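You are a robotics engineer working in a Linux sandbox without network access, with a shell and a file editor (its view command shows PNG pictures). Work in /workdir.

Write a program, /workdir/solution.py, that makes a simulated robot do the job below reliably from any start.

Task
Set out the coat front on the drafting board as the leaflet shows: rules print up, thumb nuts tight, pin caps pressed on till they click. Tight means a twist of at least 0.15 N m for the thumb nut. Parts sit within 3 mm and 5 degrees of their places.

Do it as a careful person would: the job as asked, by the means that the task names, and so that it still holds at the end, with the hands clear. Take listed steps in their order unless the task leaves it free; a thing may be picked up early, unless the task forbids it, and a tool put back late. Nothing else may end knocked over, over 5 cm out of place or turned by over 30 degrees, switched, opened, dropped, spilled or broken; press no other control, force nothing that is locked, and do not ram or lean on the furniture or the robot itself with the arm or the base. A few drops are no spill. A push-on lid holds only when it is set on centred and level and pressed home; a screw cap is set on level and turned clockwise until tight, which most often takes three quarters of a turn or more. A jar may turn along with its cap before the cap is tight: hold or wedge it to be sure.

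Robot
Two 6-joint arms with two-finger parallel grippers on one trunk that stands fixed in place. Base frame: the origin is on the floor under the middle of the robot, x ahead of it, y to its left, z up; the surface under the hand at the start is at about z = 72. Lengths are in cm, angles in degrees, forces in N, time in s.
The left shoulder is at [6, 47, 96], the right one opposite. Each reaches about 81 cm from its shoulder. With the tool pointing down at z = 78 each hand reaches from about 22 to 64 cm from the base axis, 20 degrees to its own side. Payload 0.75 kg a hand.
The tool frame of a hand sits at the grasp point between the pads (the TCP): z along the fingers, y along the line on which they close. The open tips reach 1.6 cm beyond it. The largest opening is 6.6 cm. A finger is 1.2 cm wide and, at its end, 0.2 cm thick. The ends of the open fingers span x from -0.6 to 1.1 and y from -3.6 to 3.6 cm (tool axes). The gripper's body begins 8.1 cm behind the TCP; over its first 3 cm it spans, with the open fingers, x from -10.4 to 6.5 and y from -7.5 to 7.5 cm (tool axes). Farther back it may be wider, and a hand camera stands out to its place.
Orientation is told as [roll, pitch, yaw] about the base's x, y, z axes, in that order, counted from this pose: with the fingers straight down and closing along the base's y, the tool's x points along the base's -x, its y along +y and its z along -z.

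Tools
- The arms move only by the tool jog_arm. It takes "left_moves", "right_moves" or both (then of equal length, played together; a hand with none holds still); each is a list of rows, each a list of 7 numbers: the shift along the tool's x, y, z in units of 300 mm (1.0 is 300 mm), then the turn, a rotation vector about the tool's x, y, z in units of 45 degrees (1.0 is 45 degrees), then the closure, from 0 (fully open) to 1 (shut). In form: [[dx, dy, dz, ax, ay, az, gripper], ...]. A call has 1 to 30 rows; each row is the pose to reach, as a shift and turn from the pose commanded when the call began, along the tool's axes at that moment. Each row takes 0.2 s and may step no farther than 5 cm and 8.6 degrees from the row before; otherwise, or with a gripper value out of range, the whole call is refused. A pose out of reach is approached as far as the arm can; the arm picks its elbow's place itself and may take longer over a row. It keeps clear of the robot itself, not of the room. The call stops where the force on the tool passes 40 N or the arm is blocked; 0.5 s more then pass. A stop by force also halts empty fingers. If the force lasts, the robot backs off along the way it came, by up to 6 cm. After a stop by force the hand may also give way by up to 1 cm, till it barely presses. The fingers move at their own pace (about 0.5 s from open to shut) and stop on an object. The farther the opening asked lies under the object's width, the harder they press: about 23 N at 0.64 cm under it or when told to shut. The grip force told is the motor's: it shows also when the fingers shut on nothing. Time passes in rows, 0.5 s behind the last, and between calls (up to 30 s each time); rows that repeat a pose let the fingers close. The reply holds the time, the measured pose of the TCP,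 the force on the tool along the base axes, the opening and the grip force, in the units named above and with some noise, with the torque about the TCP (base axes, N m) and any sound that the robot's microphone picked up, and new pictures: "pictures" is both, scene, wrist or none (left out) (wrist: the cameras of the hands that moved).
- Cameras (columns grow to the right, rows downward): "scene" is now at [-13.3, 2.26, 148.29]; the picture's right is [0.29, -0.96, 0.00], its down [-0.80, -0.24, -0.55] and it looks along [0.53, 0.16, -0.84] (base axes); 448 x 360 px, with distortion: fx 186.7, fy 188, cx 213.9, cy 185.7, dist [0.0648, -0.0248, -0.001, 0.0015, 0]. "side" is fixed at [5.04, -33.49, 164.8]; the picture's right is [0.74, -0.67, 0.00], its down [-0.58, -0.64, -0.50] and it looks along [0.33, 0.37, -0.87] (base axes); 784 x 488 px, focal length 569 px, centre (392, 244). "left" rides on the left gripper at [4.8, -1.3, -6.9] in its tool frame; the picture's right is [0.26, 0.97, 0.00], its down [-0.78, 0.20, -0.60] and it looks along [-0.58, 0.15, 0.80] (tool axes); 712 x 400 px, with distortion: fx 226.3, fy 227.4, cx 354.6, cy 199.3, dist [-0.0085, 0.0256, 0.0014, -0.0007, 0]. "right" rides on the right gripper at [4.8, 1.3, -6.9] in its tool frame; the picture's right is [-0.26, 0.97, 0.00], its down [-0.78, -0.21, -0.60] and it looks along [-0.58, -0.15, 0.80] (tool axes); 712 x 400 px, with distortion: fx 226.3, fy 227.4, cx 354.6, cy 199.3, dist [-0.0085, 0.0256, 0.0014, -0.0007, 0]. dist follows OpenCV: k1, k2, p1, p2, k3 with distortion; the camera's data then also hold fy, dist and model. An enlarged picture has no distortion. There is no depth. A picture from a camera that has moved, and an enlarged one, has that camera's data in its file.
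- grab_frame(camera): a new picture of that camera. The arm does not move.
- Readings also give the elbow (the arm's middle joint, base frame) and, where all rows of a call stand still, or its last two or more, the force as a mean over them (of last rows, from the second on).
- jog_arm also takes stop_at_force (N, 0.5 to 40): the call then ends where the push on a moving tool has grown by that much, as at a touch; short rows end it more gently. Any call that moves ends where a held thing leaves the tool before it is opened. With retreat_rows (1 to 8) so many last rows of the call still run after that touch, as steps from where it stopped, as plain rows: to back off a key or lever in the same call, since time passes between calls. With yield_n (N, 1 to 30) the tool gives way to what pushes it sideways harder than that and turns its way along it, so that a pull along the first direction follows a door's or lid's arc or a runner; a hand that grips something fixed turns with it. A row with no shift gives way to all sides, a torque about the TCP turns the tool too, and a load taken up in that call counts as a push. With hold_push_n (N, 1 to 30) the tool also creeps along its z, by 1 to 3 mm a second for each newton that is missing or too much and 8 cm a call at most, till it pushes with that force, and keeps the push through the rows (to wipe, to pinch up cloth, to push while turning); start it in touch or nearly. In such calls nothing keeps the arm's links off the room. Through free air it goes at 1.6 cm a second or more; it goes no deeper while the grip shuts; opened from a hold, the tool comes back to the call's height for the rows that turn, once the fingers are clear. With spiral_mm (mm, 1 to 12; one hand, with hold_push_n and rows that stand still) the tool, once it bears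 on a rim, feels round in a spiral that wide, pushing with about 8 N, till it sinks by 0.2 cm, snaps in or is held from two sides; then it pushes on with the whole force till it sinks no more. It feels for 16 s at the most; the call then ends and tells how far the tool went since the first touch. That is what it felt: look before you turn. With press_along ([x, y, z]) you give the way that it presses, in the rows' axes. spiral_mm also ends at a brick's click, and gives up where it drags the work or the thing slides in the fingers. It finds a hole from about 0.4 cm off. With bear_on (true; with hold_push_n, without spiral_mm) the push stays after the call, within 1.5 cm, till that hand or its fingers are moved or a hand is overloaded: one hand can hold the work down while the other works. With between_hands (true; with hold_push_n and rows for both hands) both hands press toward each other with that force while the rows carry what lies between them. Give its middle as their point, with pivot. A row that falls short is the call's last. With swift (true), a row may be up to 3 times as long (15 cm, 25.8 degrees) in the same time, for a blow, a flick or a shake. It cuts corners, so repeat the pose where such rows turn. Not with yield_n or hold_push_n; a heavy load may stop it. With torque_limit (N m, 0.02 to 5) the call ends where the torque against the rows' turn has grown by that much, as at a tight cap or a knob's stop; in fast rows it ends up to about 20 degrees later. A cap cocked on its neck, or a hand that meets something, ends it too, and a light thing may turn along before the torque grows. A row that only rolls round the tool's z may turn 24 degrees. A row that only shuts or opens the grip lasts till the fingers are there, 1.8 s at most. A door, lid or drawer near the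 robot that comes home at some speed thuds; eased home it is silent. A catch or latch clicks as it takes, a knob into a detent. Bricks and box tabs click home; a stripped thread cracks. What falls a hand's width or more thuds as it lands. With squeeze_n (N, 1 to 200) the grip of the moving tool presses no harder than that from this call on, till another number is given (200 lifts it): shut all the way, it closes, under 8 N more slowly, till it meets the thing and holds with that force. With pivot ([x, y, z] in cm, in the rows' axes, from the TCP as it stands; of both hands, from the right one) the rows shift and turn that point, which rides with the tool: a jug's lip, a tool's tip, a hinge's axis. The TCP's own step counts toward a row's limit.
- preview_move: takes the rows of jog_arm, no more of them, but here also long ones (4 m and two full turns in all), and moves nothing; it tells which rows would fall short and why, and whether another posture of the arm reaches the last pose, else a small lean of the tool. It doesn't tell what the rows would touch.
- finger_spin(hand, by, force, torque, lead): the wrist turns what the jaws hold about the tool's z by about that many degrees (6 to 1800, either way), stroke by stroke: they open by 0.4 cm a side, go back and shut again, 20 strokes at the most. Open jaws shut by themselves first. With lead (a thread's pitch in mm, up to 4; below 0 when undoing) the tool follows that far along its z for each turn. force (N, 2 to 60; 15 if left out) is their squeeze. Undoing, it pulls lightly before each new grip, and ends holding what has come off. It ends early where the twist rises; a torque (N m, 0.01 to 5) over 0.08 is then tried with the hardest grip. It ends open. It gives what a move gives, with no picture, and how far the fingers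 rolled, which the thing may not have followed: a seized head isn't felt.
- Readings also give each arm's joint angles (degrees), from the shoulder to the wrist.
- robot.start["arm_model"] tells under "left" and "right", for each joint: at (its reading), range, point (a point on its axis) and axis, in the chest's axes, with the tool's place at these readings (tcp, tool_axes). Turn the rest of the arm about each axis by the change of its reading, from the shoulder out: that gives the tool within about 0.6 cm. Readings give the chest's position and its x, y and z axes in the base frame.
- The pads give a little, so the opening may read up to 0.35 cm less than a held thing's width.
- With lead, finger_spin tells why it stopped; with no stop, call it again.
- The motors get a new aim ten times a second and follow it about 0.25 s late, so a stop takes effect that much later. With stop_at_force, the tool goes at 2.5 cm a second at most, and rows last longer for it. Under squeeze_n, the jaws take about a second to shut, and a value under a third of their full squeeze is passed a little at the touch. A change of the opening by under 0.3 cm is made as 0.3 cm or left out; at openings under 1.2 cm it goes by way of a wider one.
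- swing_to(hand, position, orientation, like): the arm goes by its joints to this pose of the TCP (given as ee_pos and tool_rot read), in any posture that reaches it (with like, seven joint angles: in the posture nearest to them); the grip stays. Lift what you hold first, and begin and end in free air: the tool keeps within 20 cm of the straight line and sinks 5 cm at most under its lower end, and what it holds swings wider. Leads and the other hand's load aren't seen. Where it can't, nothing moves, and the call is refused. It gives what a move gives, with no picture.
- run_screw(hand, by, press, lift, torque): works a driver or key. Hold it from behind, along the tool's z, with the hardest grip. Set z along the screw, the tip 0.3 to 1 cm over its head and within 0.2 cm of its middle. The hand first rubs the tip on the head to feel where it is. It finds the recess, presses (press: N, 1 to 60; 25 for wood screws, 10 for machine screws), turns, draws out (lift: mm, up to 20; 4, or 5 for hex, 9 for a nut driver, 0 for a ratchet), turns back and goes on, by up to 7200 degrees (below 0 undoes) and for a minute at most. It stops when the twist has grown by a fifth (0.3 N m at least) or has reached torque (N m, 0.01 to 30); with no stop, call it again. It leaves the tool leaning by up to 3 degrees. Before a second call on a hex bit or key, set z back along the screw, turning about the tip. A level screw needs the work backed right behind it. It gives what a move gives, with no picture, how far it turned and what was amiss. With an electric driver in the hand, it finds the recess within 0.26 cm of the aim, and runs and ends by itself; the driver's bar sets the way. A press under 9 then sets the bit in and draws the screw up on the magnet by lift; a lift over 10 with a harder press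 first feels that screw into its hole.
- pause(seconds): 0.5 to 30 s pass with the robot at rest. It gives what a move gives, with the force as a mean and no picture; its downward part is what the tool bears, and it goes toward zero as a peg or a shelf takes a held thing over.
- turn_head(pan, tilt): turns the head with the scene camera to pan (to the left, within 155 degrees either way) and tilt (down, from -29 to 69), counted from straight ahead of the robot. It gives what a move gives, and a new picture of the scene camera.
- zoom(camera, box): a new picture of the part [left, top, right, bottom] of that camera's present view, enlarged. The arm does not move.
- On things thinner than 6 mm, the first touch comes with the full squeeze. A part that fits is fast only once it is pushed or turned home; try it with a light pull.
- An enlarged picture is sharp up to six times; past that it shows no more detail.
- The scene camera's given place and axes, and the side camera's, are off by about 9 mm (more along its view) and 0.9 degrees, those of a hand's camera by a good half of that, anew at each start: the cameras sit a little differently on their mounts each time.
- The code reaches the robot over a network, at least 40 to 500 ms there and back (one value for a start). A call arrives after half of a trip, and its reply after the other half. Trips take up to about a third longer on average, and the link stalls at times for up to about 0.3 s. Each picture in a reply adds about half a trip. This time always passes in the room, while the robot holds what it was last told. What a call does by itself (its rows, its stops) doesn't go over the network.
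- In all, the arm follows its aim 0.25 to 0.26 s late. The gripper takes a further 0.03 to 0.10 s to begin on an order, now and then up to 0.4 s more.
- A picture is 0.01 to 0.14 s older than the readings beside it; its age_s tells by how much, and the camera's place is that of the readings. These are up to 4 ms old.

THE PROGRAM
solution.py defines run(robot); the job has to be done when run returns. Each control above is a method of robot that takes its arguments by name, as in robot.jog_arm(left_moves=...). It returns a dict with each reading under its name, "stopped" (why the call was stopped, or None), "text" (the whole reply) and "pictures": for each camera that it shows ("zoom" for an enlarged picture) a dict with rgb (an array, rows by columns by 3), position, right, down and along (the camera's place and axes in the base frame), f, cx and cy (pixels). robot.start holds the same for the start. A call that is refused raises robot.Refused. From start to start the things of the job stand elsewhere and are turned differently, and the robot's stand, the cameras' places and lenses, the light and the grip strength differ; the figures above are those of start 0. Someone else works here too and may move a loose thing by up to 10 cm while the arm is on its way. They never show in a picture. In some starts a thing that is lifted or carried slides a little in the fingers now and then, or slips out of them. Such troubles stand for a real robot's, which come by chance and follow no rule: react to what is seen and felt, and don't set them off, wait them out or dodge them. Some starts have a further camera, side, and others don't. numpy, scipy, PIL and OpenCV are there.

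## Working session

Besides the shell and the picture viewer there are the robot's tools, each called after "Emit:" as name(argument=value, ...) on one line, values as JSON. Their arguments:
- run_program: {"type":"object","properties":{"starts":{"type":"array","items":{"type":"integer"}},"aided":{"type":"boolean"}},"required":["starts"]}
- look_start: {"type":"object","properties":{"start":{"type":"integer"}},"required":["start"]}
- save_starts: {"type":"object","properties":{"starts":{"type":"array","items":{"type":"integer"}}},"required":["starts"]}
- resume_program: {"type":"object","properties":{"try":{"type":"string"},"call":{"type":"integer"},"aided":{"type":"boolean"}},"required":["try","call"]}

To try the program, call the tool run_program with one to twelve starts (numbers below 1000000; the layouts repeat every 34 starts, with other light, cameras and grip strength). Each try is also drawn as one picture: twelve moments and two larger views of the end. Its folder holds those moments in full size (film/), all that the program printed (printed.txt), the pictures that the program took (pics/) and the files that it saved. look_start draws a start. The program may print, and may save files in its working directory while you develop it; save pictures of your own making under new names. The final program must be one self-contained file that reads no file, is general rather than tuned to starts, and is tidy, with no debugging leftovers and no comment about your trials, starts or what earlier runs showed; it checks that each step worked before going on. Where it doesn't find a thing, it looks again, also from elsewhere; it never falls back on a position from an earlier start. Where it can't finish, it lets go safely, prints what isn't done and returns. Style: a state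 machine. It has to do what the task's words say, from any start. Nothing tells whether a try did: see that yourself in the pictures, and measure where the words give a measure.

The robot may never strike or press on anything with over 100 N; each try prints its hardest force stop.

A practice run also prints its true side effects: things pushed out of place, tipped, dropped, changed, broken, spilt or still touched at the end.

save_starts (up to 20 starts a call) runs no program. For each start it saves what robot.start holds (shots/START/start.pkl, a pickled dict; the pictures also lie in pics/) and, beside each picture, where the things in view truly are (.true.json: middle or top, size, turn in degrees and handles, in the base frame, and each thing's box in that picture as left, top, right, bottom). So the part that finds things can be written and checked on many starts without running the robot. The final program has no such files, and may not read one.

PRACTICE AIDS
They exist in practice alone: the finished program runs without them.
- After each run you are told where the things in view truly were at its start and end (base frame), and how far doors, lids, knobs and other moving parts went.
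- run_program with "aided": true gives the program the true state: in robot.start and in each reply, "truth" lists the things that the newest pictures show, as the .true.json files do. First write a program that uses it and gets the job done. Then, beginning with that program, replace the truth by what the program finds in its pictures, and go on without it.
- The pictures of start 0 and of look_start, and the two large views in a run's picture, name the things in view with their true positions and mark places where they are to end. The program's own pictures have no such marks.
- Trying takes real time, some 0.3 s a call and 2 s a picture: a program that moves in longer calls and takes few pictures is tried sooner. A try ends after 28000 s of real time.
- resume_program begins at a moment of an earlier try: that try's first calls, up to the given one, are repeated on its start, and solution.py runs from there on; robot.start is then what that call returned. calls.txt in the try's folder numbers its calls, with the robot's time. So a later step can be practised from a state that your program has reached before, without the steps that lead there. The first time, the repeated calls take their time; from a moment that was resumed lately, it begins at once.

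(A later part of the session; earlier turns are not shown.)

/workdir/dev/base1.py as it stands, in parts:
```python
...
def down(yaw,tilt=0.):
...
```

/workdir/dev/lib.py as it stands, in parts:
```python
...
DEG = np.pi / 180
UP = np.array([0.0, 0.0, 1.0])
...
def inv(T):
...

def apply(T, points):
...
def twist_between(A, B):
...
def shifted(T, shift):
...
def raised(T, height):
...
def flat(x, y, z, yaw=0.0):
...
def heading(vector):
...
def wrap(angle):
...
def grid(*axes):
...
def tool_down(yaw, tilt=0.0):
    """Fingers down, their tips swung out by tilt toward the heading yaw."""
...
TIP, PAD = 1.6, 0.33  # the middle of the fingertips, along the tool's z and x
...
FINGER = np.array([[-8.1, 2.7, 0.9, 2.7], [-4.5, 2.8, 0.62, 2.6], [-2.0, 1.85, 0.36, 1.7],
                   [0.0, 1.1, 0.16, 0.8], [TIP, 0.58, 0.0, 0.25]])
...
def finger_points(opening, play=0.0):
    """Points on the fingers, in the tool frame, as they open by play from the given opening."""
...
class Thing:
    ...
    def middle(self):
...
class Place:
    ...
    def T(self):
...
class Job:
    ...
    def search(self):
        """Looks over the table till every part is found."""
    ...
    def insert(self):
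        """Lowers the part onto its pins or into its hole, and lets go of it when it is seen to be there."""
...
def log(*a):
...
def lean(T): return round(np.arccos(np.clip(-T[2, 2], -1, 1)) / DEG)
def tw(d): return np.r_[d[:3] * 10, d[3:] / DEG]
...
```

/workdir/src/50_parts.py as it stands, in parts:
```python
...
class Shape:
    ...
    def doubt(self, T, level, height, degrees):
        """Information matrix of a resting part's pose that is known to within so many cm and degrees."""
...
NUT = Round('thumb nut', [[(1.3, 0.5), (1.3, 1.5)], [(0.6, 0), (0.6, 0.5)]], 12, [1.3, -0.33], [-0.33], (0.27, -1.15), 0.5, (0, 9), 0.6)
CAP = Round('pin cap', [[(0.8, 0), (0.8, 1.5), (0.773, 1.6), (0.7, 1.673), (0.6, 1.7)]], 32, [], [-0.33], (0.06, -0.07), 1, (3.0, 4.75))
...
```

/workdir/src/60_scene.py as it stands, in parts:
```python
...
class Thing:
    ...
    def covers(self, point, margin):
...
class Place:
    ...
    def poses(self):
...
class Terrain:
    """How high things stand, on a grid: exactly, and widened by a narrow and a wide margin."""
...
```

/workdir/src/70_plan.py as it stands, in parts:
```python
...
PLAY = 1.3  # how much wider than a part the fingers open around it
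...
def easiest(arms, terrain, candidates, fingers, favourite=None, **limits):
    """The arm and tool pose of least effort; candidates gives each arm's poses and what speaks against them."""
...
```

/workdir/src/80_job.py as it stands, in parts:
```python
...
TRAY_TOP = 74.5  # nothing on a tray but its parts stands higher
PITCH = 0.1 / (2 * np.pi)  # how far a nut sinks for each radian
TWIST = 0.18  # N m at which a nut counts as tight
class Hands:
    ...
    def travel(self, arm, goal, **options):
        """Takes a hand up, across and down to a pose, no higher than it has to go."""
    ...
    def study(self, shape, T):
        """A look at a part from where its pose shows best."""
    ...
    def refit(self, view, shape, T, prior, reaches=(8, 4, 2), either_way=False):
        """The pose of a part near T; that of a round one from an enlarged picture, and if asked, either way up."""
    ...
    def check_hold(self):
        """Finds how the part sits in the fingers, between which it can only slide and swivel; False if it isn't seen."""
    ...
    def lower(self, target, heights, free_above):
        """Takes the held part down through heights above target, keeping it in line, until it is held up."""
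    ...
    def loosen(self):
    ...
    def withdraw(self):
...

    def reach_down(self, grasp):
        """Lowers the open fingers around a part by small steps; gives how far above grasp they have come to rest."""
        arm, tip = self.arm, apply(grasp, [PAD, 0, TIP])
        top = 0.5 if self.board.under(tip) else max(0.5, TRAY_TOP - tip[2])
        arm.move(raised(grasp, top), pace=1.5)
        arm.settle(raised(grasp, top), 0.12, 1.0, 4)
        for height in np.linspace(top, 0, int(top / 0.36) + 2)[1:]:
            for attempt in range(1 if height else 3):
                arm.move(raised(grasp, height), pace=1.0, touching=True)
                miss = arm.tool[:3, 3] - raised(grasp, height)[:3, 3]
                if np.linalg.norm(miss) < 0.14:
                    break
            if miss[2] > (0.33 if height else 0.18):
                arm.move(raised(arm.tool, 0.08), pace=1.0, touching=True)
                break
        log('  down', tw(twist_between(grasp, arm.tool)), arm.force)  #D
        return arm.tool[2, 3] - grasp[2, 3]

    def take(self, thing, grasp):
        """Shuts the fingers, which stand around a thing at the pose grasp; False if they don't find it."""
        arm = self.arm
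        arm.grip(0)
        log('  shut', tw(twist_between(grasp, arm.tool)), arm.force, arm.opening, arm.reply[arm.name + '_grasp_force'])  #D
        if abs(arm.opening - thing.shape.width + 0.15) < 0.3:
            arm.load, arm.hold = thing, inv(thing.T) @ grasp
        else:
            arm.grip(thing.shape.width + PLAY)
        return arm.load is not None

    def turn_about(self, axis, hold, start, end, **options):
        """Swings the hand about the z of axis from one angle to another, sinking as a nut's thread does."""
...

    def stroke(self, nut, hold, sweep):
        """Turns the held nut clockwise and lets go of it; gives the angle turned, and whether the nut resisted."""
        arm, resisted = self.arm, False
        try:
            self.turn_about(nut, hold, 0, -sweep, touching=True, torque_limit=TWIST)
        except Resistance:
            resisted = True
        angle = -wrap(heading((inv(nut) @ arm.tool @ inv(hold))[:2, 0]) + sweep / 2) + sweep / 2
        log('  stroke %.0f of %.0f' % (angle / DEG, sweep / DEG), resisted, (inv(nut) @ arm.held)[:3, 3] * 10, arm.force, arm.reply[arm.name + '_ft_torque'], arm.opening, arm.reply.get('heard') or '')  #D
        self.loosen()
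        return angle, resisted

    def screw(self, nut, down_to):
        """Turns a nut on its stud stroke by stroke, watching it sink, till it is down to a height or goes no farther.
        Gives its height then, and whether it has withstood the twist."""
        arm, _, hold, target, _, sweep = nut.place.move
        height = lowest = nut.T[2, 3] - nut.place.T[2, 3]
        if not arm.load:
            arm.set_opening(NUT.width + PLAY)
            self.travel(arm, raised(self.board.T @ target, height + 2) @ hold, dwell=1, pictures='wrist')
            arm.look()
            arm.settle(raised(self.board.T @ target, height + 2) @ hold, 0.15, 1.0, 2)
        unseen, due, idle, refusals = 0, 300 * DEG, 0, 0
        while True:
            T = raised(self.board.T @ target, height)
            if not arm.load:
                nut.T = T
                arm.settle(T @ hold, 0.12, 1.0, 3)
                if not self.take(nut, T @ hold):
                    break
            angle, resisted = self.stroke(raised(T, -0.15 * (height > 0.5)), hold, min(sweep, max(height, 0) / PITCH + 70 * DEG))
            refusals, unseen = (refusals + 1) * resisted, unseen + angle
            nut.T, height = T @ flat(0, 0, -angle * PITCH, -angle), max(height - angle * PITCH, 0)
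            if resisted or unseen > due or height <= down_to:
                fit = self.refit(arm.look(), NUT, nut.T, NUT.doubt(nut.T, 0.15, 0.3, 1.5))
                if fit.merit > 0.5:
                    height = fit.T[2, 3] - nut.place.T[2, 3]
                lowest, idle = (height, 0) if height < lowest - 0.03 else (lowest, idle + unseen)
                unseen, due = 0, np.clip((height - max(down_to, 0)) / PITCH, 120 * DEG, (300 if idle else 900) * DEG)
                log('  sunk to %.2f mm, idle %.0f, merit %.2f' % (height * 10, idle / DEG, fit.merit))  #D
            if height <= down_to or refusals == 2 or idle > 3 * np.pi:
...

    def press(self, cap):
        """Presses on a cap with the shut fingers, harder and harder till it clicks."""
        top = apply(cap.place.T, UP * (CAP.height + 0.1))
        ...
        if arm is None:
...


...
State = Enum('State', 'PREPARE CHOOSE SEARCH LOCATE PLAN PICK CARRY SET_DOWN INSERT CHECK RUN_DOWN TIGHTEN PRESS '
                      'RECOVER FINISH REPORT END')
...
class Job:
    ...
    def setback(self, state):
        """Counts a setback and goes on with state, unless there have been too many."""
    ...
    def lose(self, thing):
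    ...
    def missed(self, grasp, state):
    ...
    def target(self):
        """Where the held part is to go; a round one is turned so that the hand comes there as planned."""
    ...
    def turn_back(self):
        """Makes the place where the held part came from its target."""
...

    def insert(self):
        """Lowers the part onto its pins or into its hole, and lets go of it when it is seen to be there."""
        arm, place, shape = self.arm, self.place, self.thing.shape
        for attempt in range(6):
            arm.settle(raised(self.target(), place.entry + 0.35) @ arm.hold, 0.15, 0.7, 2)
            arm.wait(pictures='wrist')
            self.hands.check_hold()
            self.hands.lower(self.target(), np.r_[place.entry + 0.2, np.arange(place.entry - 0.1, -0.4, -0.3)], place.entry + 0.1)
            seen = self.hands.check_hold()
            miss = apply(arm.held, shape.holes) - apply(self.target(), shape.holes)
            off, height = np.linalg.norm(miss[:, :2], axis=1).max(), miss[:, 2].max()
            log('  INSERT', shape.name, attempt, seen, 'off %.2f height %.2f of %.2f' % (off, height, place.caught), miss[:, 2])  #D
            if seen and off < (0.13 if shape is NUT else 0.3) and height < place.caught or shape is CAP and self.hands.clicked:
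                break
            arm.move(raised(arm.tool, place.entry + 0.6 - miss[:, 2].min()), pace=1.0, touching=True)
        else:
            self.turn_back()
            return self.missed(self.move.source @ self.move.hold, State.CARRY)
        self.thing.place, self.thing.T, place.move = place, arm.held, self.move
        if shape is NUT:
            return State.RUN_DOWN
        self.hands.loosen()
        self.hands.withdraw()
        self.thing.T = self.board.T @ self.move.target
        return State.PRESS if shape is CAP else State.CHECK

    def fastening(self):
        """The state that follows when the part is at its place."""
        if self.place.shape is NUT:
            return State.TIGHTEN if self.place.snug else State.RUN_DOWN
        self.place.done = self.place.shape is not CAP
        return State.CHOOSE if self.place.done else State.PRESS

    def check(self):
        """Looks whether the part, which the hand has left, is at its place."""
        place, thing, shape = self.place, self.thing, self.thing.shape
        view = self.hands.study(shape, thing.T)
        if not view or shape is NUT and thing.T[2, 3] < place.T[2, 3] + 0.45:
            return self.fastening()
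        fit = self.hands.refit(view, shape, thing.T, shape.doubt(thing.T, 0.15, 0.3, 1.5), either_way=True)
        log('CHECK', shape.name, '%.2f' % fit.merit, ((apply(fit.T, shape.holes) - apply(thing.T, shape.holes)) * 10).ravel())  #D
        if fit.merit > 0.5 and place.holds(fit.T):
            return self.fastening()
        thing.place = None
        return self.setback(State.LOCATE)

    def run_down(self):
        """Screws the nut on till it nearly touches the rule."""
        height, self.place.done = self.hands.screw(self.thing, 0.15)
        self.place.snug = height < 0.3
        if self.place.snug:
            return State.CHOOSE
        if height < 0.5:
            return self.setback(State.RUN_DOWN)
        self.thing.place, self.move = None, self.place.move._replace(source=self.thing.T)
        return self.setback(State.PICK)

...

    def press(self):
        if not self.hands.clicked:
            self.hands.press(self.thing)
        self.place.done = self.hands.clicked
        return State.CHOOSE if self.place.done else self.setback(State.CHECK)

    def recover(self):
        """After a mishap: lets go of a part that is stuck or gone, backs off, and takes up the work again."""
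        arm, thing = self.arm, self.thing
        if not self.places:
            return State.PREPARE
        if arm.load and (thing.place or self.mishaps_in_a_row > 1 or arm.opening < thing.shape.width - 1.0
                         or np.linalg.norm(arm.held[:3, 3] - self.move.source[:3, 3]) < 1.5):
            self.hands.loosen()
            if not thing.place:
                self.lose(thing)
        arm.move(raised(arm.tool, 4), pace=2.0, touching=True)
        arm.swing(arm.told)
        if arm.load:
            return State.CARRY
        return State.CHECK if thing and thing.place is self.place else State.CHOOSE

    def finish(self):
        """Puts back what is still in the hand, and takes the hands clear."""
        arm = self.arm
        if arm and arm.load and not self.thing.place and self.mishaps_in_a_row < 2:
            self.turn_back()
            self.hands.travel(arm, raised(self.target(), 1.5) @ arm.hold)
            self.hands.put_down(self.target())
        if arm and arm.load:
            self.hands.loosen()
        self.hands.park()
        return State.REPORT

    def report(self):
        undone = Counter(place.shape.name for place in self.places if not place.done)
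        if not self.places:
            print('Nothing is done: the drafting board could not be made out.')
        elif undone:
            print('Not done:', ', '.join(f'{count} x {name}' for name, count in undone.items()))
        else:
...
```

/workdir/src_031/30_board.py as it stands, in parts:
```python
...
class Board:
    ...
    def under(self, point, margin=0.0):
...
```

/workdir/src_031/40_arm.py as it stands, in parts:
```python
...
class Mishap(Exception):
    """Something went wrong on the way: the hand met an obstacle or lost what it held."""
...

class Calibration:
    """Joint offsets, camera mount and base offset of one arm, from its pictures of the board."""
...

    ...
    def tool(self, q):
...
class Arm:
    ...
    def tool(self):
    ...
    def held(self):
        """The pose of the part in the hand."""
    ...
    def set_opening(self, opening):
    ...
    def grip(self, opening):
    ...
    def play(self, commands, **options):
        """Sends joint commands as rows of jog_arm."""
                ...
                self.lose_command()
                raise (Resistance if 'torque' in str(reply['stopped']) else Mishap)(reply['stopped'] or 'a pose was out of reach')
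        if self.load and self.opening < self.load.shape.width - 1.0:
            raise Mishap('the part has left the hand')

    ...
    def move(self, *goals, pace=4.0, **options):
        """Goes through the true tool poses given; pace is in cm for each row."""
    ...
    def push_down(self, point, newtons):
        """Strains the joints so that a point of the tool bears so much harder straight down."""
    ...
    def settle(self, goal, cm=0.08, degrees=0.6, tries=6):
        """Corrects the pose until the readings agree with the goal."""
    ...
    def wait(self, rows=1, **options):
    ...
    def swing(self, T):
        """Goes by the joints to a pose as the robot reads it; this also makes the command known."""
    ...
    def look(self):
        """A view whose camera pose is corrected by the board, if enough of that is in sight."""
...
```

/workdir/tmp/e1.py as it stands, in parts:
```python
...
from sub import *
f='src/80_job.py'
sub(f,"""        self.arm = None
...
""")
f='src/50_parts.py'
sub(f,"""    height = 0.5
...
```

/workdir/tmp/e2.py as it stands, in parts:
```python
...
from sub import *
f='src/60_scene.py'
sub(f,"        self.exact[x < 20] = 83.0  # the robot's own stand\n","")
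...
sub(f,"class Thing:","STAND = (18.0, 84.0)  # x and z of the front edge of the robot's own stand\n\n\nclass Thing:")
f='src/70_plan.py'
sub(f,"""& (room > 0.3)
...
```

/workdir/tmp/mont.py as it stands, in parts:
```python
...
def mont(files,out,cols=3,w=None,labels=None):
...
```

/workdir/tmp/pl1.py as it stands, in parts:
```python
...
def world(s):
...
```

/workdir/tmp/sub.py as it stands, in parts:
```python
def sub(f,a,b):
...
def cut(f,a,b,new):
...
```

View /workdir/tmp/m1.png

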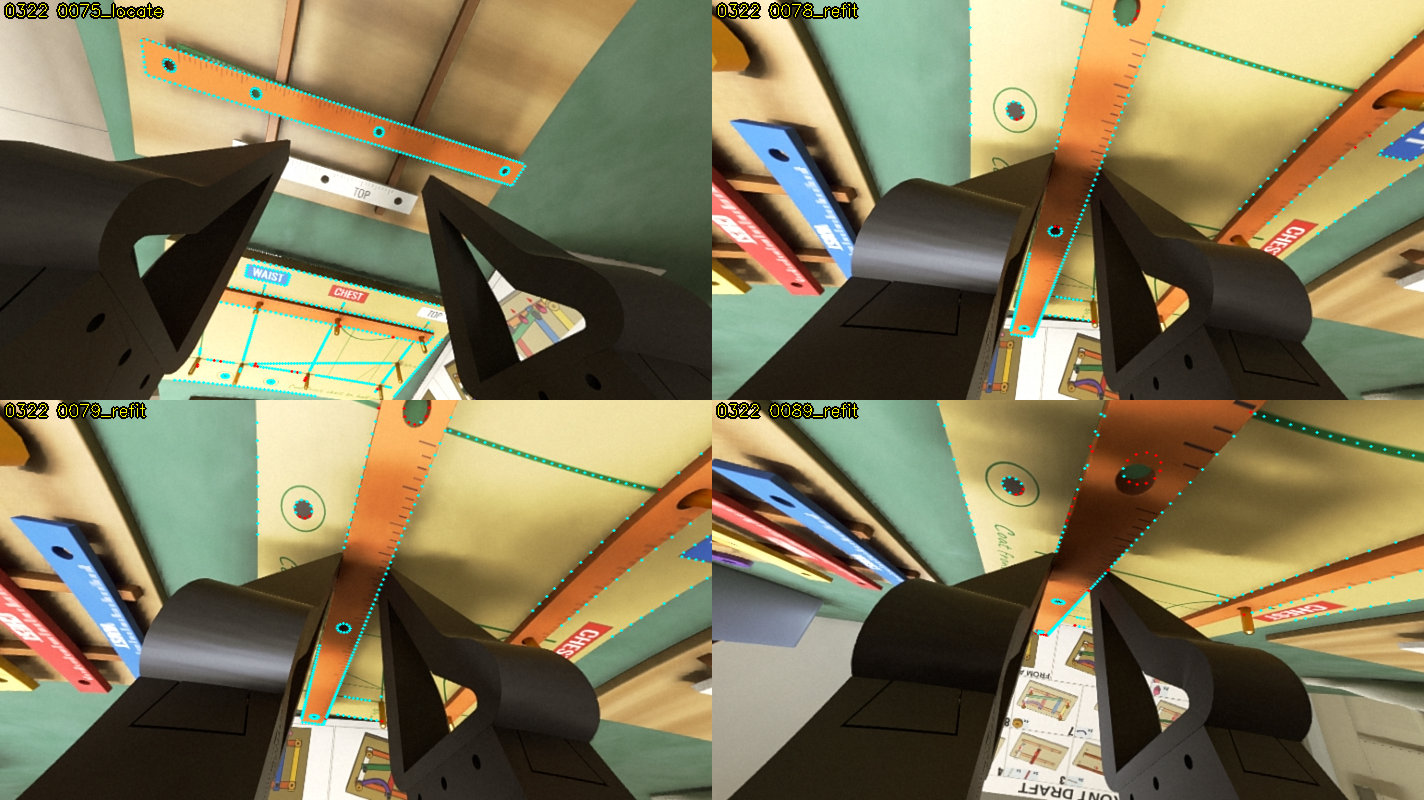

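```bash
cd /workdir && sed -n '/^def fit_edges/,$p' src/20_view.py; for s in 0 1 2 3 10 11 14 19 21 27 33; do awk '/^plan/{h=$0; sub(/.*hold/,"",h); sub(/sweep.*/,"",h)} /INSERT lapel rule [0-9]/{a=$4; hh=h} END{print hh, a}' runs/032_start$s/out.txt; done
```

```text
def fit_edges(view, model, T, prior, reaches, anchor=None):
    """Moves the pose T until the model's edges lie on the picture's.

    The model gives edge points with their direction and outward normal, and scores the
    profiles across them. prior ties the pose to anchor; reaches are search widths in pixels.
    """
    anchor = T if anchor is None else anchor
    for reach in reaches:
        points, along, outward, kinds = model.edges(view, T)
        if len(points) < 6:
            return Fit(T)
        world = apply(T, points)
        pixels = view.project(world)
        slope = np.stack([view.project(world + 1e-3 * e) - pixels for e in np.eye(3)], -1) * 1e3
        tangent = np.einsum('nij,nj->ni', slope, along @ T[:3, :3].T)
        tangent /= np.linalg.norm(tangent, axis=1, keepdims=True) + 1e-9
        normal = tangent[:, ::-1] * [-1, 1]
        scale = np.einsum('ni,nij,nj->n', normal, slope, outward @ T[:3, :3].T)
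        normal *= np.where(scale < 0, -1, 1)[:, None]
        offsets = np.arange(-reach - 6, reach + 6.1, 0.5)
        line = pixels[:, None] + normal[:, None] * offsets[:, None]
        profiles = sum(view.sample(model.image(view), line + side * tangent[:, None]) for side in (-1, 0, 1)) / 3
        score, strength = model.score(profiles, np.arange(12, len(offsets) - 12), kinds, np.abs(scale))
        before, at, after = score[:, :-2], score[:, 1:-1], score[:, 2:]
        peaks = np.where((at >= before) & (at > after), strength[:, 1:-1], 0)
        places = offsets[13:-13] + 0.25 * np.clip((after - before) / np.maximum(2 * at - before - after, 1e-6), -1, 1)
        gradient = np.einsum('ni,nij->nj', normal, slope)
        spread, rows = max(0.3 * reach, 0.8), np.arange(len(points))
        for _ in range(4):
            world = apply(T, points)
            now = ((view.project(world) - pixels) * normal).sum(1)
            votes = peaks * np.exp(-0.5 * ((places - now[:, None]) / spread) ** 2)
            best = votes.argmax(1)
            miss, vote = places[rows, best] - now, votes[rows, best]
            weight = vote / (vote + 0.15) / (spread ** 2 + miss ** 2)
            J = np.c_[gradient, np.cross(world - T[:3, 3], gradient)]
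            information = J.T @ (J * weight[:, None])
            T = nudged(T, np.linalg.solve(information + prior, J.T @ (weight * miss) + prior @ twist_between(T, anchor)))
    agrees = (vote > 0.1) & (np.abs(miss) < 1.0 + view.focal[0] / 2000)
    fit = Fit(T, information, kinds, agrees)
    fit.marks = (view.project(apply(T, points)), agrees)  #D
    return fit


def polyline(corners, step, closed=False):
    """Evenly spaced points along a plane polyline with their direction and right-hand normal."""
    corners = np.array(corners, float)
    pieces = []
    for a, b in zip(corners, np.roll(corners, -1, 0)[:None if closed else -1]):
        length = np.linalg.norm(b - a)
        count = max(1, round(length / step))
        d = (b - a) / length
        xy = a + (np.arange(count)[:, None] + 0.5) / count * (b - a)
        pieces.append(np.c_[xy, np.tile([0, d[0], d[1], 0, d[1], -d[0], 0], (count, 1))])
    return np.vstack(pieces)


def circle(centre, radius, count, start=0.0, sweep=2 * np.pi):
    angles = start + sweep * np.arange(count) / count
    return np.array(centre) + radius * np.c_[np.cos(angles), np.sin(angles)]


def rectangle(centre, length, width):
    return np.array(centre) + np.array([[1, 1], [-1, 1], [-1, -1], [1, -1]]) * [length / 2, width / 2]
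 [-2.54  0.    1.57]  0
 [-0.9   0.    1.57]  2
 [4.04 0.   1.57]  0
 [-1.97  0.    1.57]  0
 [4.18 0.   1.55]  0
 [2.54 0.   1.57]  0
 [-4.04  0.    1.57]  0
 [-4.18  0.    1.55]  0
 [4.04 0.   1.57]  0
 [1.97 0.   1.57]  0
 [-4.04  0.    1.57]  0
```

```bash
cd /workdir && cat > tmp/nutstat.py <<'E'
import re,sys,glob
for d in sorted(glob.glob('runs/%s_start*'%sys.argv[1]), key=lambda s:int(s.split('start')[1])):
    seq=[];mode=None;n=0;false=0;out=[]
    for l in open(d+'/out.txt'):
        m=re.search(r'==.*(TIGHTEN|RUN_DOWN|CHOOSE)',l)
        if m:
            if mode=='TIGHTEN' and seq: out.append(' '.join(seq[-7:]))
            if mode=='RUN_DOWN': false+=sum('*' in s for s in seq); n+=sum('/' in s for s in seq)
            mode=m.group(1);seq=[]
        m=re.match(r'  stroke (-?\d+) of (\d+) (\S+)',l)
        if m: seq.append('%s/%s%s'%(m.group(1),m.group(2),'' if m.group(3) in('False','0.0','0') else '*' if m.group(3) in ('True','1.0','1') else '~'))
        m=re.match(r'  sunk to (\S+)',l)
        if m: seq.append('[%.1f]'%float(m.group(1)))
        if 'MISHAP' in l: seq.append('MISHAP')
    print(d[5:], 'run-down strokes',n,'refused',false)
    if len(sys.argv)>2:
        for o in out: print('    ',o)
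E
python3 tmp/nutstat.py 032 v | head -60; grep -h "MISHAP" runs/032*/out.txt | cut -c1-100 | sort | uniq -c
```

```text
032_start0 run-down strokes 45 refused 0
     180/180 169/180* [0.2] 46/127* [0.2]
     90/90 [-0.1] 70/70 69/70* [-0.4] 28/70* [-0.5]
     180/180 180/180 [0.5] 25/180* [0.5] MISHAP
     MISHAP
032_start1 run-down strokes 75 refused 0
     40/40 [0.2] 40/40 15/40* [0.5] 15/40* [0.1]
     160/160 160/160 [0.3] 124/160* [0.2] 53/131* [0.2]
     77/77 70/70 [-0.2] 34/70* [0.0] 53/70* [-0.1]
     [0.5] 180/180 [0.0] 12/80* [-0.4] 16/70* [-0.3]
032_start2 run-down strokes 75 refused 2
     100/100 100/100 100/100 56/100* [0.3] 14/100* [0.1]
     [-0.0] 50/50 50/50 15/50* [-0.0] 18/50* [-0.1]
     180/180 180/180 [0.6] 127/180* [0.3] 18/180* [0.3]
032_start3 run-down strokes 54 refused 0
     180/180 180/180 [0.3] 8/162* [-0.2] 13/70* [-0.1]
     100/100 [0.7] 100/100 60/100* [0.2] 27/100* [0.2]
     [0.5] 180/180 [-0.1] 17/70* [0.5] 20/180* [0.5]
     90/90 [-0.2] 70/70 14/70* [-0.1] 5/70* [-0.1]
032_start8 run-down strokes 0 refused 0
032_start10 run-down strokes 60 refused 0
     180/180 180/180 [0.2] 12/158* [-0.0] 12/70* [0.0]
     120/120 120/120 17/120* [0.3] 17/120* [0.3]
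     2/70* [0.0] 69/70 2/70* [-0.5] 3/70* [0.0]
     60/60 [-0.1] 60/60 58/60* [-0.5] 15/60* [-0.2]
032_start11 run-down strokes 69 refused 0
     [-0.0] 60/60 60/60 14/60* [-0.3] 18/60* [-0.1]
     120/120 [0.0] 76/76 56/70* [-0.6] 15/70* [0.1]
     180/180 180/180 [0.0] 11/75* [-0.2] 22/70* [-0.1]
     [-0.1] 61/70* [-0.1] 68/70 28/70* [-0.4] MISHAP
     69/70 30/70* [-0.5] MISHAP
     31/70* [-0.3] 30/70* [-0.1]
032_start14 run-down strokes 49 refused 0
     [0.3] 174/174 [-0.1] 31/70* [-0.4] 35/70* [-0.4]
     [0.5] 80/80 80/80 17/71* [-0.1] 17/70* [-0.2]
     180/180 [0.6] 180/180 9/95* [-0.6] 12/70* [-0.1]
     180/180 180/180 [0.1] 7/87* [0.0] 12/82* [0.3]
032_start19 run-down strokes 64 refused 0
     110/110 110/110 [0.3] 31/110* [0.3] 38/110* [0.2]
     60/60 60/60 60/60 56/60* [0.1] 14/60* [0.3]
     180/180 180/180 [0.2] 5/128* [0.4] 15/180* [0.5]
     179/180 12/180* [0.3] 14/168* [0.3]
032_start21 run-down strokes 43 refused 0
     [0.2] 156/157 [0.5] 5/180* [0.3] 2/180* [0.4]
     [0.5] 180/180 [-0.1] 6/70* [0.1] 12/88* [-0.0]
     120/120 [0.6] 120/120 50/120* [-0.1] 9/70* [-0.0]
     69/70 69/70 [-0.5] 4/70* [-0.3] 43/70* [-0.7]
032_start27 run-down strokes 73 refused 0
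     180/180 179/180 [0.6] 8/180* [0.1] MISHAP
     MISHAP
032_start33 run-down strokes 97 refused 0
     160/160 160/160 [0.4] 115/160* [0.2] 10/154* [-0.1]
     30/30 30/30 30/30 15/30* [-0.0] 15/30* [-0.0]
     180/180 180/180 [0.4] 176/180* [-0.1] 7/70* [0.5]
     80/80 [0.5] 80/80 22/80* [0.6] 14/80* [0.5]
      1 !! MISHAP stopped in row 1 (right hand): the force on the tool passed its limit at 40 N (the reading
      2 !! MISHAP stopped in row 10 (left hand): the held thing left the tool; the commanded pose is now the
      1 !! MISHAP stopped in row 11 (right hand): the held thing left the tool; the commanded pose is now th
      2 !! MISHAP stopped in row 14 (left hand): the held thing left the tool; the commanded pose is now the
      1 !! MISHAP stopped in row 17 (right hand): the held thing left the tool; the commanded pose is now th
      1 !! MISHAP stopped in row 23 (left hand): the held thing left the tool; the commanded pose is now the
      1 !! MISHAP stopped in row 4 (right hand): the force on the tool passed its limit at 40 N (the reading
      1 !! MISHAP stopped in row 4 (right hand): the force on the tool passed its limit at 49 N (the reading
      2 !! MISHAP stopped in row 5 (left hand): the held thing left the tool; the commanded pose is now the 
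      1 !! MISHAP stopped in row 7 (left hand): the held thing left the tool; the commanded pose is now the 
      2 !! MISHAP stopped in row 8 (left hand): the held thing left the tool; the commanded pose is now the 
      1 !! MISHAP stopped in row 9 (left hand): the held thing left the tool; the commanded pose is now the 
```

```bash
cd /workdir && ls shots | head -40 | tr '\n' ' '; ls shots/8 shots/8/pics; cat tmp/pl1.py; cat tmp/mont.py
```

```text
0 1 10 11 12 13 14 15 16 17 18 19 2 20 21 22 23 24 25 26 27 28 29 3 30 31 32 33 4 5 6 7 8 9 shots/8:
pics
start.pkl

shots/8/pics:
000_left.json
000_left.png
000_left.true.json
000_right.json
000_right.png
000_right.true.json
000_scene.json
000_scene.png
000_scene.true.json
000_side.json
000_side.png
000_side.true.json
import sys,glob,os
os.environ['OFFLINE']='1'
sys.path[:0]=['dev','tmp']
from lib import *
from lay import layout
SH={'long drafting rule':LONG,'top line rule':TOP_RULE,'chest line rule':CHEST_RULE,'waist line rule':WAIST_RULE,'pocket line rule':POCKET_RULE,'lapel rule':LAPEL,'armhole template':ARMHOLE,'thumb nut':NUT,'pin cap':CAP,'button peg':PEG}
class Rb: pass
def world(s):
    rb=Rb(); rb.start=pickle.load(open(f'shots/{s}/start.pkl','rb'))
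    things=[]; board=Board(things); L=layout(s)
    for t in L:
        c=np.array(t['centre']); yaw=t['yaw']*DEG
        if t['name']=='drafting board': board.T=flat(*c[:2],74,yaw); continue
        sh=SH[t['name']]
        R=rot(2,yaw)@rot(1,t.get('tilt',0)*DEG)
        mid=(sh.hull.max(0)+sh.hull.min(0))/2*[1,1,0]+[0,0,sh.height/2]
        T=pose(R,c-R@mid)
        if isinstance(sh,Plate): T[2,3]=73.6
        else: T[2,3]+=max(0,72-apply(T,sh.hull)[:,2].min())
        things.append(Thing(sh,at_rest(sh,T)))
        if sh is CAP:
            for d in ((0,-5),(0,-10),(0,-15),(-4.5,-10)): things.append(Thing(sh,shifted(T,[*d,0])))
    return board,[Arm(rb,n,board) for n in ('left','right')]
def tilt(T): return np.arccos(-T[2,2])/DEG*np.sign(-T[2,0]+1e-9)
if __name__=='__main__':
  for s in (map(int,sys.argv[1:]) if sys.argv[1:] else range(34)):
    board,arms=world(s); out=[]; t0=time.time()
    for place in leaflet(board):
        th=min((t for t in board.things if t.shape is place.shape and not t.place),key=lambda t:np.linalg.norm(t.middle-place.T[:3,3]))
        txt=place.shape.name.replace('thumb ','').replace('pin ','').replace('button ','')[:3]+':'
        for hop in range(5):
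            m=first_move(arms,board,th,place,[])
            if m is None: txt+='NONE'; break
            if hop==0: txt+='%.0f'%first_move.note[0]
            txt+='%s%d'%(m.arm.name[0].upper(),round(tilt(board.T@m.target@m.hold)))+('/%d'%round(m.sweep/DEG) if m.final and m.sweep else '')
            th.T=board.T@m.target
            if m.final: break
        th.T=place.T; th.place=place; out.append(txt)
    print(s,' '.join(out),'%.0fs'%(time.time()-t0),flush=True)
import sys,cv2,numpy as np
def mont(files,out,cols=3,w=None,labels=None):
    ims=[cv2.imread(f) if isinstance(f,str) else f for f in files]
    if w: ims=[cv2.resize(i,(w,int(i.shape[0]*w/i.shape[1])),interpolation=cv2.INTER_AREA if i.shape[1]>w else cv2.INTER_CUBIC) for i in ims]
    H=max(i.shape[0] for i in ims);W=max(i.shape[1] for i in ims)
    rows=(len(ims)+cols-1)//cols
    M=np.zeros((rows*H,cols*W,3),np.uint8)
    for k,i in enumerate(ims):
        i=i.copy()
        if labels: cv2.putText(i,str(labels[k]),(4,16),0,0.55,(0,0,0),3);cv2.putText(i,str(labels[k]),(4,16),0,0.55,(0,255,255),1)
        M[k//cols*H:k//cols*H+i.shape[0],k%cols*W:k%cols*W+i.shape[1]]=i
    cv2.imwrite(out,M)
if __name__=='__main__':
    out=sys.argv[1];cols=int(sys.argv[2]);w=int(sys.argv[3]);fs=sys.argv[4:]
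    mont(fs,out,cols,w or None,[f[-28:] for f in fs])
```

```bash
cd /workdir && python3 - <<'E'
import sys,os
sys.path.insert(0,'tmp')
from mont import mont
fs=[f'shots/{s}/pics/000_side.png' if os.path.exists(f'shots/{s}/pics/000_side.png') else f'shots/{s}/pics/000_scene.png' for s in (8,4)]
mont(fs,'tmp/m1.png',2,760,['8','4'])
E
cat > tmp/ly.py <<'E'
import sys; sys.path[:0]=['tmp']
from pl1 import *
for s in map(int,sys.argv[1:]):
    b,a=world(s); print(s,'board',b.T[:2,3],round(heading(b.T[:2,0])/DEG), [(t.shape.name[:5],*t.middle[:2].round().astype(int).tolist()) for t in b.things])
E
python3 tmp/ly.py 8 4; nproc
```

```text
8 board [48.9 22.7] -2 [('long ', 49, 56), ('long ', 49, 51), ('top r', 49, 41), ('chest', 55, -10), ('waist', 55, -5), ('pocke', 55, -15), ('lapel', 49, 46), ('armho', 56, -22), ('butto', 36, -8), ('butto', 33, -26), ('thumb', 44, -7), ('thumb', 44, -12), ('thumb', 44, -18), ('thumb', 44, -24), ('pin c', 39, -5), ('pin c', 39, -10), ('pin c', 39, -15), ('pin c', 39, -20), ('pin c', 35, -15)]
4 board [55.8 11.7] 84 [('long ', 55, 52), ('long ', 55, 47), ('top r', 55, 36), ('chest', 61, -16), ('waist', 61, -11), ('pocke', 61, -21), ('lapel', 55, 42), ('armho', 61, -28), ('butto', 36, -31), ('butto', 40, -13), ('thumb', 50, -12), ('thumb', 50, -18), ('thumb', 50, -24), ('thumb', 50, -30), ('pin c', 45, -11), ('pin c', 45, -16), ('pin c', 45, -21), ('pin c', 45, -26), ('pin c', 40, -21)]
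2
```

View /workdir/tmp/m1.png

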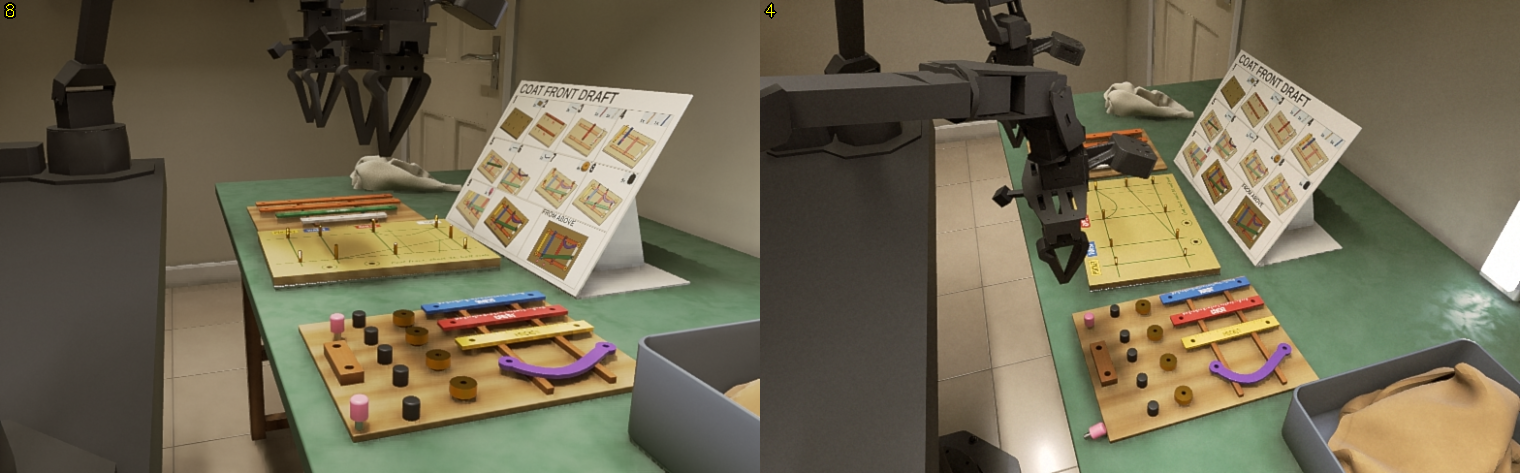

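```bash
cd /workdir && rm -rf src_032 && cp -r src src_032 && cat > tmp/e33.py <<'E'
import sys; sys.path.insert(0,'tmp')
from sub import sub,cut
A,J,S,P,B,PA='src/40_arm.py','src/80_job.py','src/60_scene.py','src/70_plan.py','src/30_board.py','src/50_parts.py'
# --- slips
sub(A,'''class Calibration:''','''class Slip(Mishap):
    """The part has left the fingers."""


class Calibration:''')
sub(A,'''                raise (Resistance if 'torque' in str(reply['stopped']) else Mishap)(reply['stopped'] or 'a pose was out of reach')
''','''                why = str(reply['stopped'] or 'a pose was out of reach')
                raise (Slip if 'left the tool' in why else Resistance if 'torque' in why else Mishap)(why)
''')
sub(A,"raise Mishap('the part has left the hand')","raise Slip('the fingers have shut on nothing')")
# --- nuts
cut(J,'    def stroke(self','    def press(self','''    def stroke(self, nut, hold, sweep):
        """Turns the held nut clockwise and lets go of it. Gives the angle turned, and how much speaks for a tight nut:
        1 if it has withstood the twist, and half of that if it has thrown the fingers off."""
        arm, refusal = self.arm, 0.0
        try:
            self.turn_about(nut, hold, 0, -sweep, touching=True, torque_limit=TWIST)
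        except Resistance:
            refusal = 1.0
        except Slip:
            refusal, arm.load = 0.5, None
        angle = -wrap(heading((inv(nut) @ arm.tool @ inv(hold))[:2, 0]) + sweep / 2) + sweep / 2
        log('  stroke %.0f of %.0f' % (angle / DEG, sweep / DEG), refusal, (inv(nut) @ arm.tool @ inv(hold))[:3, 3] * 10, arm.force, arm.reply[arm.name + '_ft_torque'], arm.opening, arm.reply.get('heard') or '')  #D
        if not arm.load:
            self.withdraw()
        arm.load = None
        arm.grip(NUT.width + PLAY)
        return angle, refusal

    def approach(self, arm, grasp):
        """Brings the open fingers down around a nut on its stud."""
        arm.set_opening(NUT.width + PLAY)
        self.travel(arm, raised(grasp, 2), dwell=1, pictures='wrist')
        before = self.board.T
        arm.look()
        arm.settle(self.board.T @ inv(before) @ raised(grasp, 2), 0.15, 1.0, 2)

    def screw(self, nut, down_to):
        """Turns a nut on its stud stroke by stroke, watching it sink, till it is down to a height or goes no farther.
        Gives its height then, and whether it has withstood the twist."""
        place, (arm, _, hold, target, _, sweep) = nut.place, nut.place.move
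        height = lowest = nut.T[2, 3] - place.T[2, 3]
        unseen, due, idle, in_line = 0, 300 * DEG, 0, arm.load is nut
        while True:
            if not in_line:
                self.approach(arm, raised(self.board.T @ target, height) @ hold)
            nut.T = T = raised(self.board.T @ target, height)
            if not arm.load:
                arm.settle(T @ hold, 0.12, 1.0, 3)
                if not self.take(nut, T @ hold):
                    break
            reach = 50 * DEG if place.refusals else max(height, 0) / PITCH + 60 * DEG
            angle, refusal = self.stroke(raised(T, -0.15 * (height > 0.5)), hold, min(sweep, reach))
            place.refusals, unseen = place.refusals + refusal, unseen + angle
            nut.T, height = T @ flat(0, 0, -angle * PITCH, -angle), max(height - angle * PITCH, 0)
            in_line = np.linalg.norm((inv(T) @ arm.tool @ inv(hold))[:3, 3]) < 0.6
            if refusal or unseen > due or height <= down_to:
                fit = self.refit(arm.look(), NUT, nut.T, NUT.doubt(nut.T, 0.15, 0.3, 1.5))
                if fit.merit > 0.5:
                    height = fit.T[2, 3] - place.T[2, 3]
                lowest, idle = (height, 0) if height < lowest - 0.03 else (lowest, idle + unseen)
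                place.refusals *= bool(refusal or idle)
                unseen, due = 0, np.clip((height - max(down_to, 0)) / PITCH, 120 * DEG, (300 if idle else 900) * DEG)
                log('  sunk to %.2f mm, idle %.0f, merit %.2f' % (height * 10, idle / DEG, fit.merit), place.refusals)  #D
            if height <= down_to or place.refusals >= 1.5 or idle > 3 * np.pi:
                break
            if in_line:
                self.turn_about(raised(self.board.T @ target, height + angle * PITCH), hold, -angle, 0)
        nut.T = raised(self.board.T @ target, height)
        self.withdraw()
        arm.swing(arm.told)
        return height, height < 0.3 and (place.refusals >= 1.5 or idle > 3 * np.pi)

''')
cut(J,'    def press(self, cap)','# -----','''    def press(self, thing, points, forces):
        """Presses with the shut fingers on the handiest of some points of a part; the forces add up, till it clicks."""
        k, yaw, tilt = grid(np.arange(len(points)), np.arange(0, 360, 10) * DEG, np.arange(-30, 56, 5) * DEG).T
        R, whim = tool_down(yaw, tilt), self.random.uniform(0, 0.2, len(yaw))
        corners = np.c_[PAD + FINGER[-1, 1] * np.clip(tilt / (8 * DEG), -1, 1), 0 * tilt, TIP + 0 * tilt]
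        T = poses(R, points[k.astype(int)] - np.einsum('nij,nj->ni', R, corners))
        arm, T = easiest(self.arms, Terrain(self.board, without=thing), lambda arm: (T, whim + 0.3 * k), finger_points(0),
                         self.arm, shoulder_limit=67.5)
        if arm is None:
            return
        arm.set_opening(0)
        self.travel(arm, raised(T, 1.0), dwell=1, pictures='wrist')
        arm.look()
        arm.settle(raised(T, 0.4), 0.1, 1.0)
        arm.move(raised(T, -0.1), pace=1.0, touching=True)
        resting = arm.command
        log('  press', arm.name, 'tilt', lean(T), tw(twist_between(T, arm.tool)), arm.force)  #D
        for newtons in forces:
            arm.push_down(apply(T, [PAD, 0, TIP]), newtons)
            log('   push', newtons, tw(twist_between(T, arm.tool)), arm.force, arm.clicked)  #D
            if (thing.shape is CAP and self.clicked) or np.linalg.norm(arm.force) > 35 or arm.tool[2, 3] < T[2, 3] - 0.9:
                break
        arm.play([(arm.command + resting) / 2, resting])
        arm.move(raised(arm.tool, 2.0), pace=1.5, touching=True)


''')
# --- reach_down
cut(J,'    def reach_down(self','    def take(self','''    def reach_down(self, grasp):
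        """Lowers the open fingers around a part by small steps; gives how far above grasp they have come to rest."""
        arm, tip = self.arm, apply(grasp, [PAD, 0, TIP])
        aim = 0.5 if self.board.under(tip) else max(0.5, TRAY_TOP - tip[2])
        arm.move(raised(grasp, aim), pace=1.5)
        arm.settle(raised(grasp, aim), 0.12, 1.0, 4)
        miss, bias = arm.tool[:3, 3] - grasp[:3, 3], np.zeros(3)
        for _ in range(int(aim / 0.3) + 5):
            aim = max(aim - 0.33, 0) if aim > 0 else aim - 0.12 * (miss[2] > 0.1)
            arm.move(shifted(raised(grasp, aim), bias), pace=1.0, touching=True)
            before, miss = miss[2], arm.tool[:3, 3] - grasp[:3, 3]
            bias = np.clip(bias - 0.4 * miss * [1, 1, 0], -0.2, 0.2)
            log('    r %.2f' % aim, miss * 10, arm.force)  #D
            if miss[2] - aim > 0.45 and before - miss[2] < 0.08:
                break
            if aim <= 0 and miss[2] < 0.12 and np.linalg.norm(miss[:2]) < 0.16:
                break
        if miss[2] - aim > 0.25:
            arm.move(raised(arm.tool, 0.05), pace=1.0, touching=True)
        log('  down', tw(twist_between(grasp, arm.tool)), arm.force)  #D
        return arm.tool[2, 3] - grasp[2, 3]

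''')
# --- insert
cut(J,'    def insert(self)','    def fastening(self)','''    def insert(self):
        """Lowers the part onto its pins or into its hole, and lets go of it when it is seen to be there.
        Where the camera judges a rule worst, along its length, the aim is varied as long as no pin is caught."""
        arm, place, shape = self.arm, self.place, self.thing.shape
        away = -np.r_[arm.tool[:2, 0], 0] / np.linalg.norm(arm.tool[:2, 0])
        shifts = [0, 0, 0.35, -0.35, 0.65, 0] if isinstance(shape, Plate) else [0] * 6
        for attempt in range(6):
            arm.settle(raised(self.target(), place.entry + 0.35) @ arm.hold, 0.15, 0.7, 2)
            arm.wait(pictures='wrist')
            self.hands.check_hold()
            heights = np.r_[place.entry + 0.2, np.arange(place.entry - 0.1, -0.4, -0.3)]
            self.hands.lower(shifted(self.target(), shifts[0] * away), heights, place.entry + 0.1)
            seen = self.hands.check_hold()
            miss = apply(arm.held, shape.holes) - apply(self.target(), shape.holes)
            off, heights = np.linalg.norm(miss[:, :2], axis=1).max(), miss[:, 2]
            log('  INSERT', shape.name, attempt, seen, 'shift', shifts[0], 'off %.2f height %.2f of %.2f' % (off, heights.max(), place.caught), miss[:, 2])  #D
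            if (seen and off < place.slack and heights.max() < place.caught) or (shape is CAP and self.hands.clicked):
                return self.let_go()
            arm.move(raised(arm.tool, max(0.3, place.entry + 0.6 - heights.min())), pace=1.0, touching=True)
            if attempt and heights.max() > place.entry + 1.2:
                break
            shifts = shifts[int(heights.min() > place.caught):]
        self.turn_back()
        return self.missed(self.move.source @ self.move.hold, State.CARRY)

    def let_go(self):
        """The part has reached its place; a nut stays in the fingers to be screwed on."""
        self.thing.place, self.thing.T, self.place.move = self.place, self.arm.held, self.move
        if self.thing.shape is NUT:
            return State.RUN_DOWN
        self.hands.loosen()
        self.thing.T = self.board.T @ self.move.target
        self.hands.withdraw()
        return State.PRESS if self.thing.shape is CAP else State.CHECK

''')
cut(J,'    def check(self)','    def run_down(self)','''    def check(self):
        """Looks whether the part, which the hand has left, is at its place; a rule that hangs high is pressed down."""
        place, thing, shape = self.place, self.thing, self.thing.shape
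        view = None if place.snug or (shape is NUT and thing.T[2, 3] < place.T[2, 3] + 0.45) else self.hands.study(shape, thing.T)
        if not view:
            return self.fastening()
        fit = self.hands.refit(view, shape, thing.T, shape.doubt(thing.T, 0.15, 0.3, 1.5), either_way=True)
        gaps = place.gaps(fit.T) if fit.merit > 0.5 else None
        log('CHECK', shape.name, '%.2f' % fit.merit, ((apply(fit.T, shape.holes) - apply(thing.T, shape.holes)) * 10).ravel())  #D
        if gaps is not None and isinstance(shape, Plate) and gaps.max() > 0.2 and place.presses < 3:
            self.seen_at = fit.T
            return State.PRESS
        if (gaps is not None and gaps.max() < place.caught) or self.covered(thing):
            return self.fastening()
        thing.place = None
        return self.setback(State.LOCATE)

    def covered(self, thing):
        return any(other.place and other.T[2, 3] > thing.T[2, 3] + 0.25 and thing.covers(hole, 0.5)
                   for other in self.things for hole in apply(other.T, other.shape.holes))

''')
cut(J,'    def press(self):','    def finish(self)','''    def press(self):
        """Presses a cap on till it clicks, or a rule lightly down beside its highest hole."""
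        thing, shape = self.thing, self.thing.shape
        if shape is CAP:
            if not self.hands.clicked:
                self.hands.press(thing, apply(self.place.T, [UP * (CAP.height + 0.1)]), (10, 6, 4, 4, 3, 3, 3, 3, 3, 3))
            self.place.done = self.hands.clicked
            return State.CHOOSE if self.place.done else self.setback(State.CHECK)
        self.place.presses += 1
        hole = shape.holes[apply(self.seen_at, shape.holes)[:, 2].argmax()]
        points = np.c_[shape.spine, np.full(len(shape.spine), shape.height)]
        self.hands.press(thing, apply(self.seen_at, points[np.argsort(np.linalg.norm(points - hole, axis=1))[:4]]), (4, 4, 3))
        return State.CHECK

    def recover(self):
        """After a mishap: lets go of a part that is stuck or gone, backs off, and takes up the work again."""
        arm, thing = self.arm, self.thing
        if not self.places:
            return State.PREPARE
        if arm.load and thing.place:
            arm.load, thing.T = None, self.board.T @ raised(self.place.move.target, max(0, thing.T[2, 3] - self.place.T[2, 3]))
            arm.grip(thing.shape.width + PLAY)
        elif arm.load and (self.mishaps_in_a_row > 1 or arm.opening < thing.shape.width - 1.0
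                           or np.linalg.norm(arm.held[:3, 3] - self.move.source[:3, 3]) < 1.5):
            self.hands.loosen()
            self.lose(thing)
            self.doubt_rules()
        if self.move and not self.move.target is None and not (thing and thing.place):
            self.misses.append(self.move.source @ self.move.hold)
        arm.move(raised(arm.tool, 4), pace=2.0, touching=True)
        arm.swing(arm.told)
        return State.CARRY if arm.load else State.CHOOSE

    def doubt_rules(self):
        """A part that falls on the board may kick up the rules there: they are to be checked again."""
        if self.board.under(self.lost_at, 5):
            for place in self.places:
                place.done &= not isinstance(place.shape, Plate)

''')
E
echo
```

```text
(no output)
```

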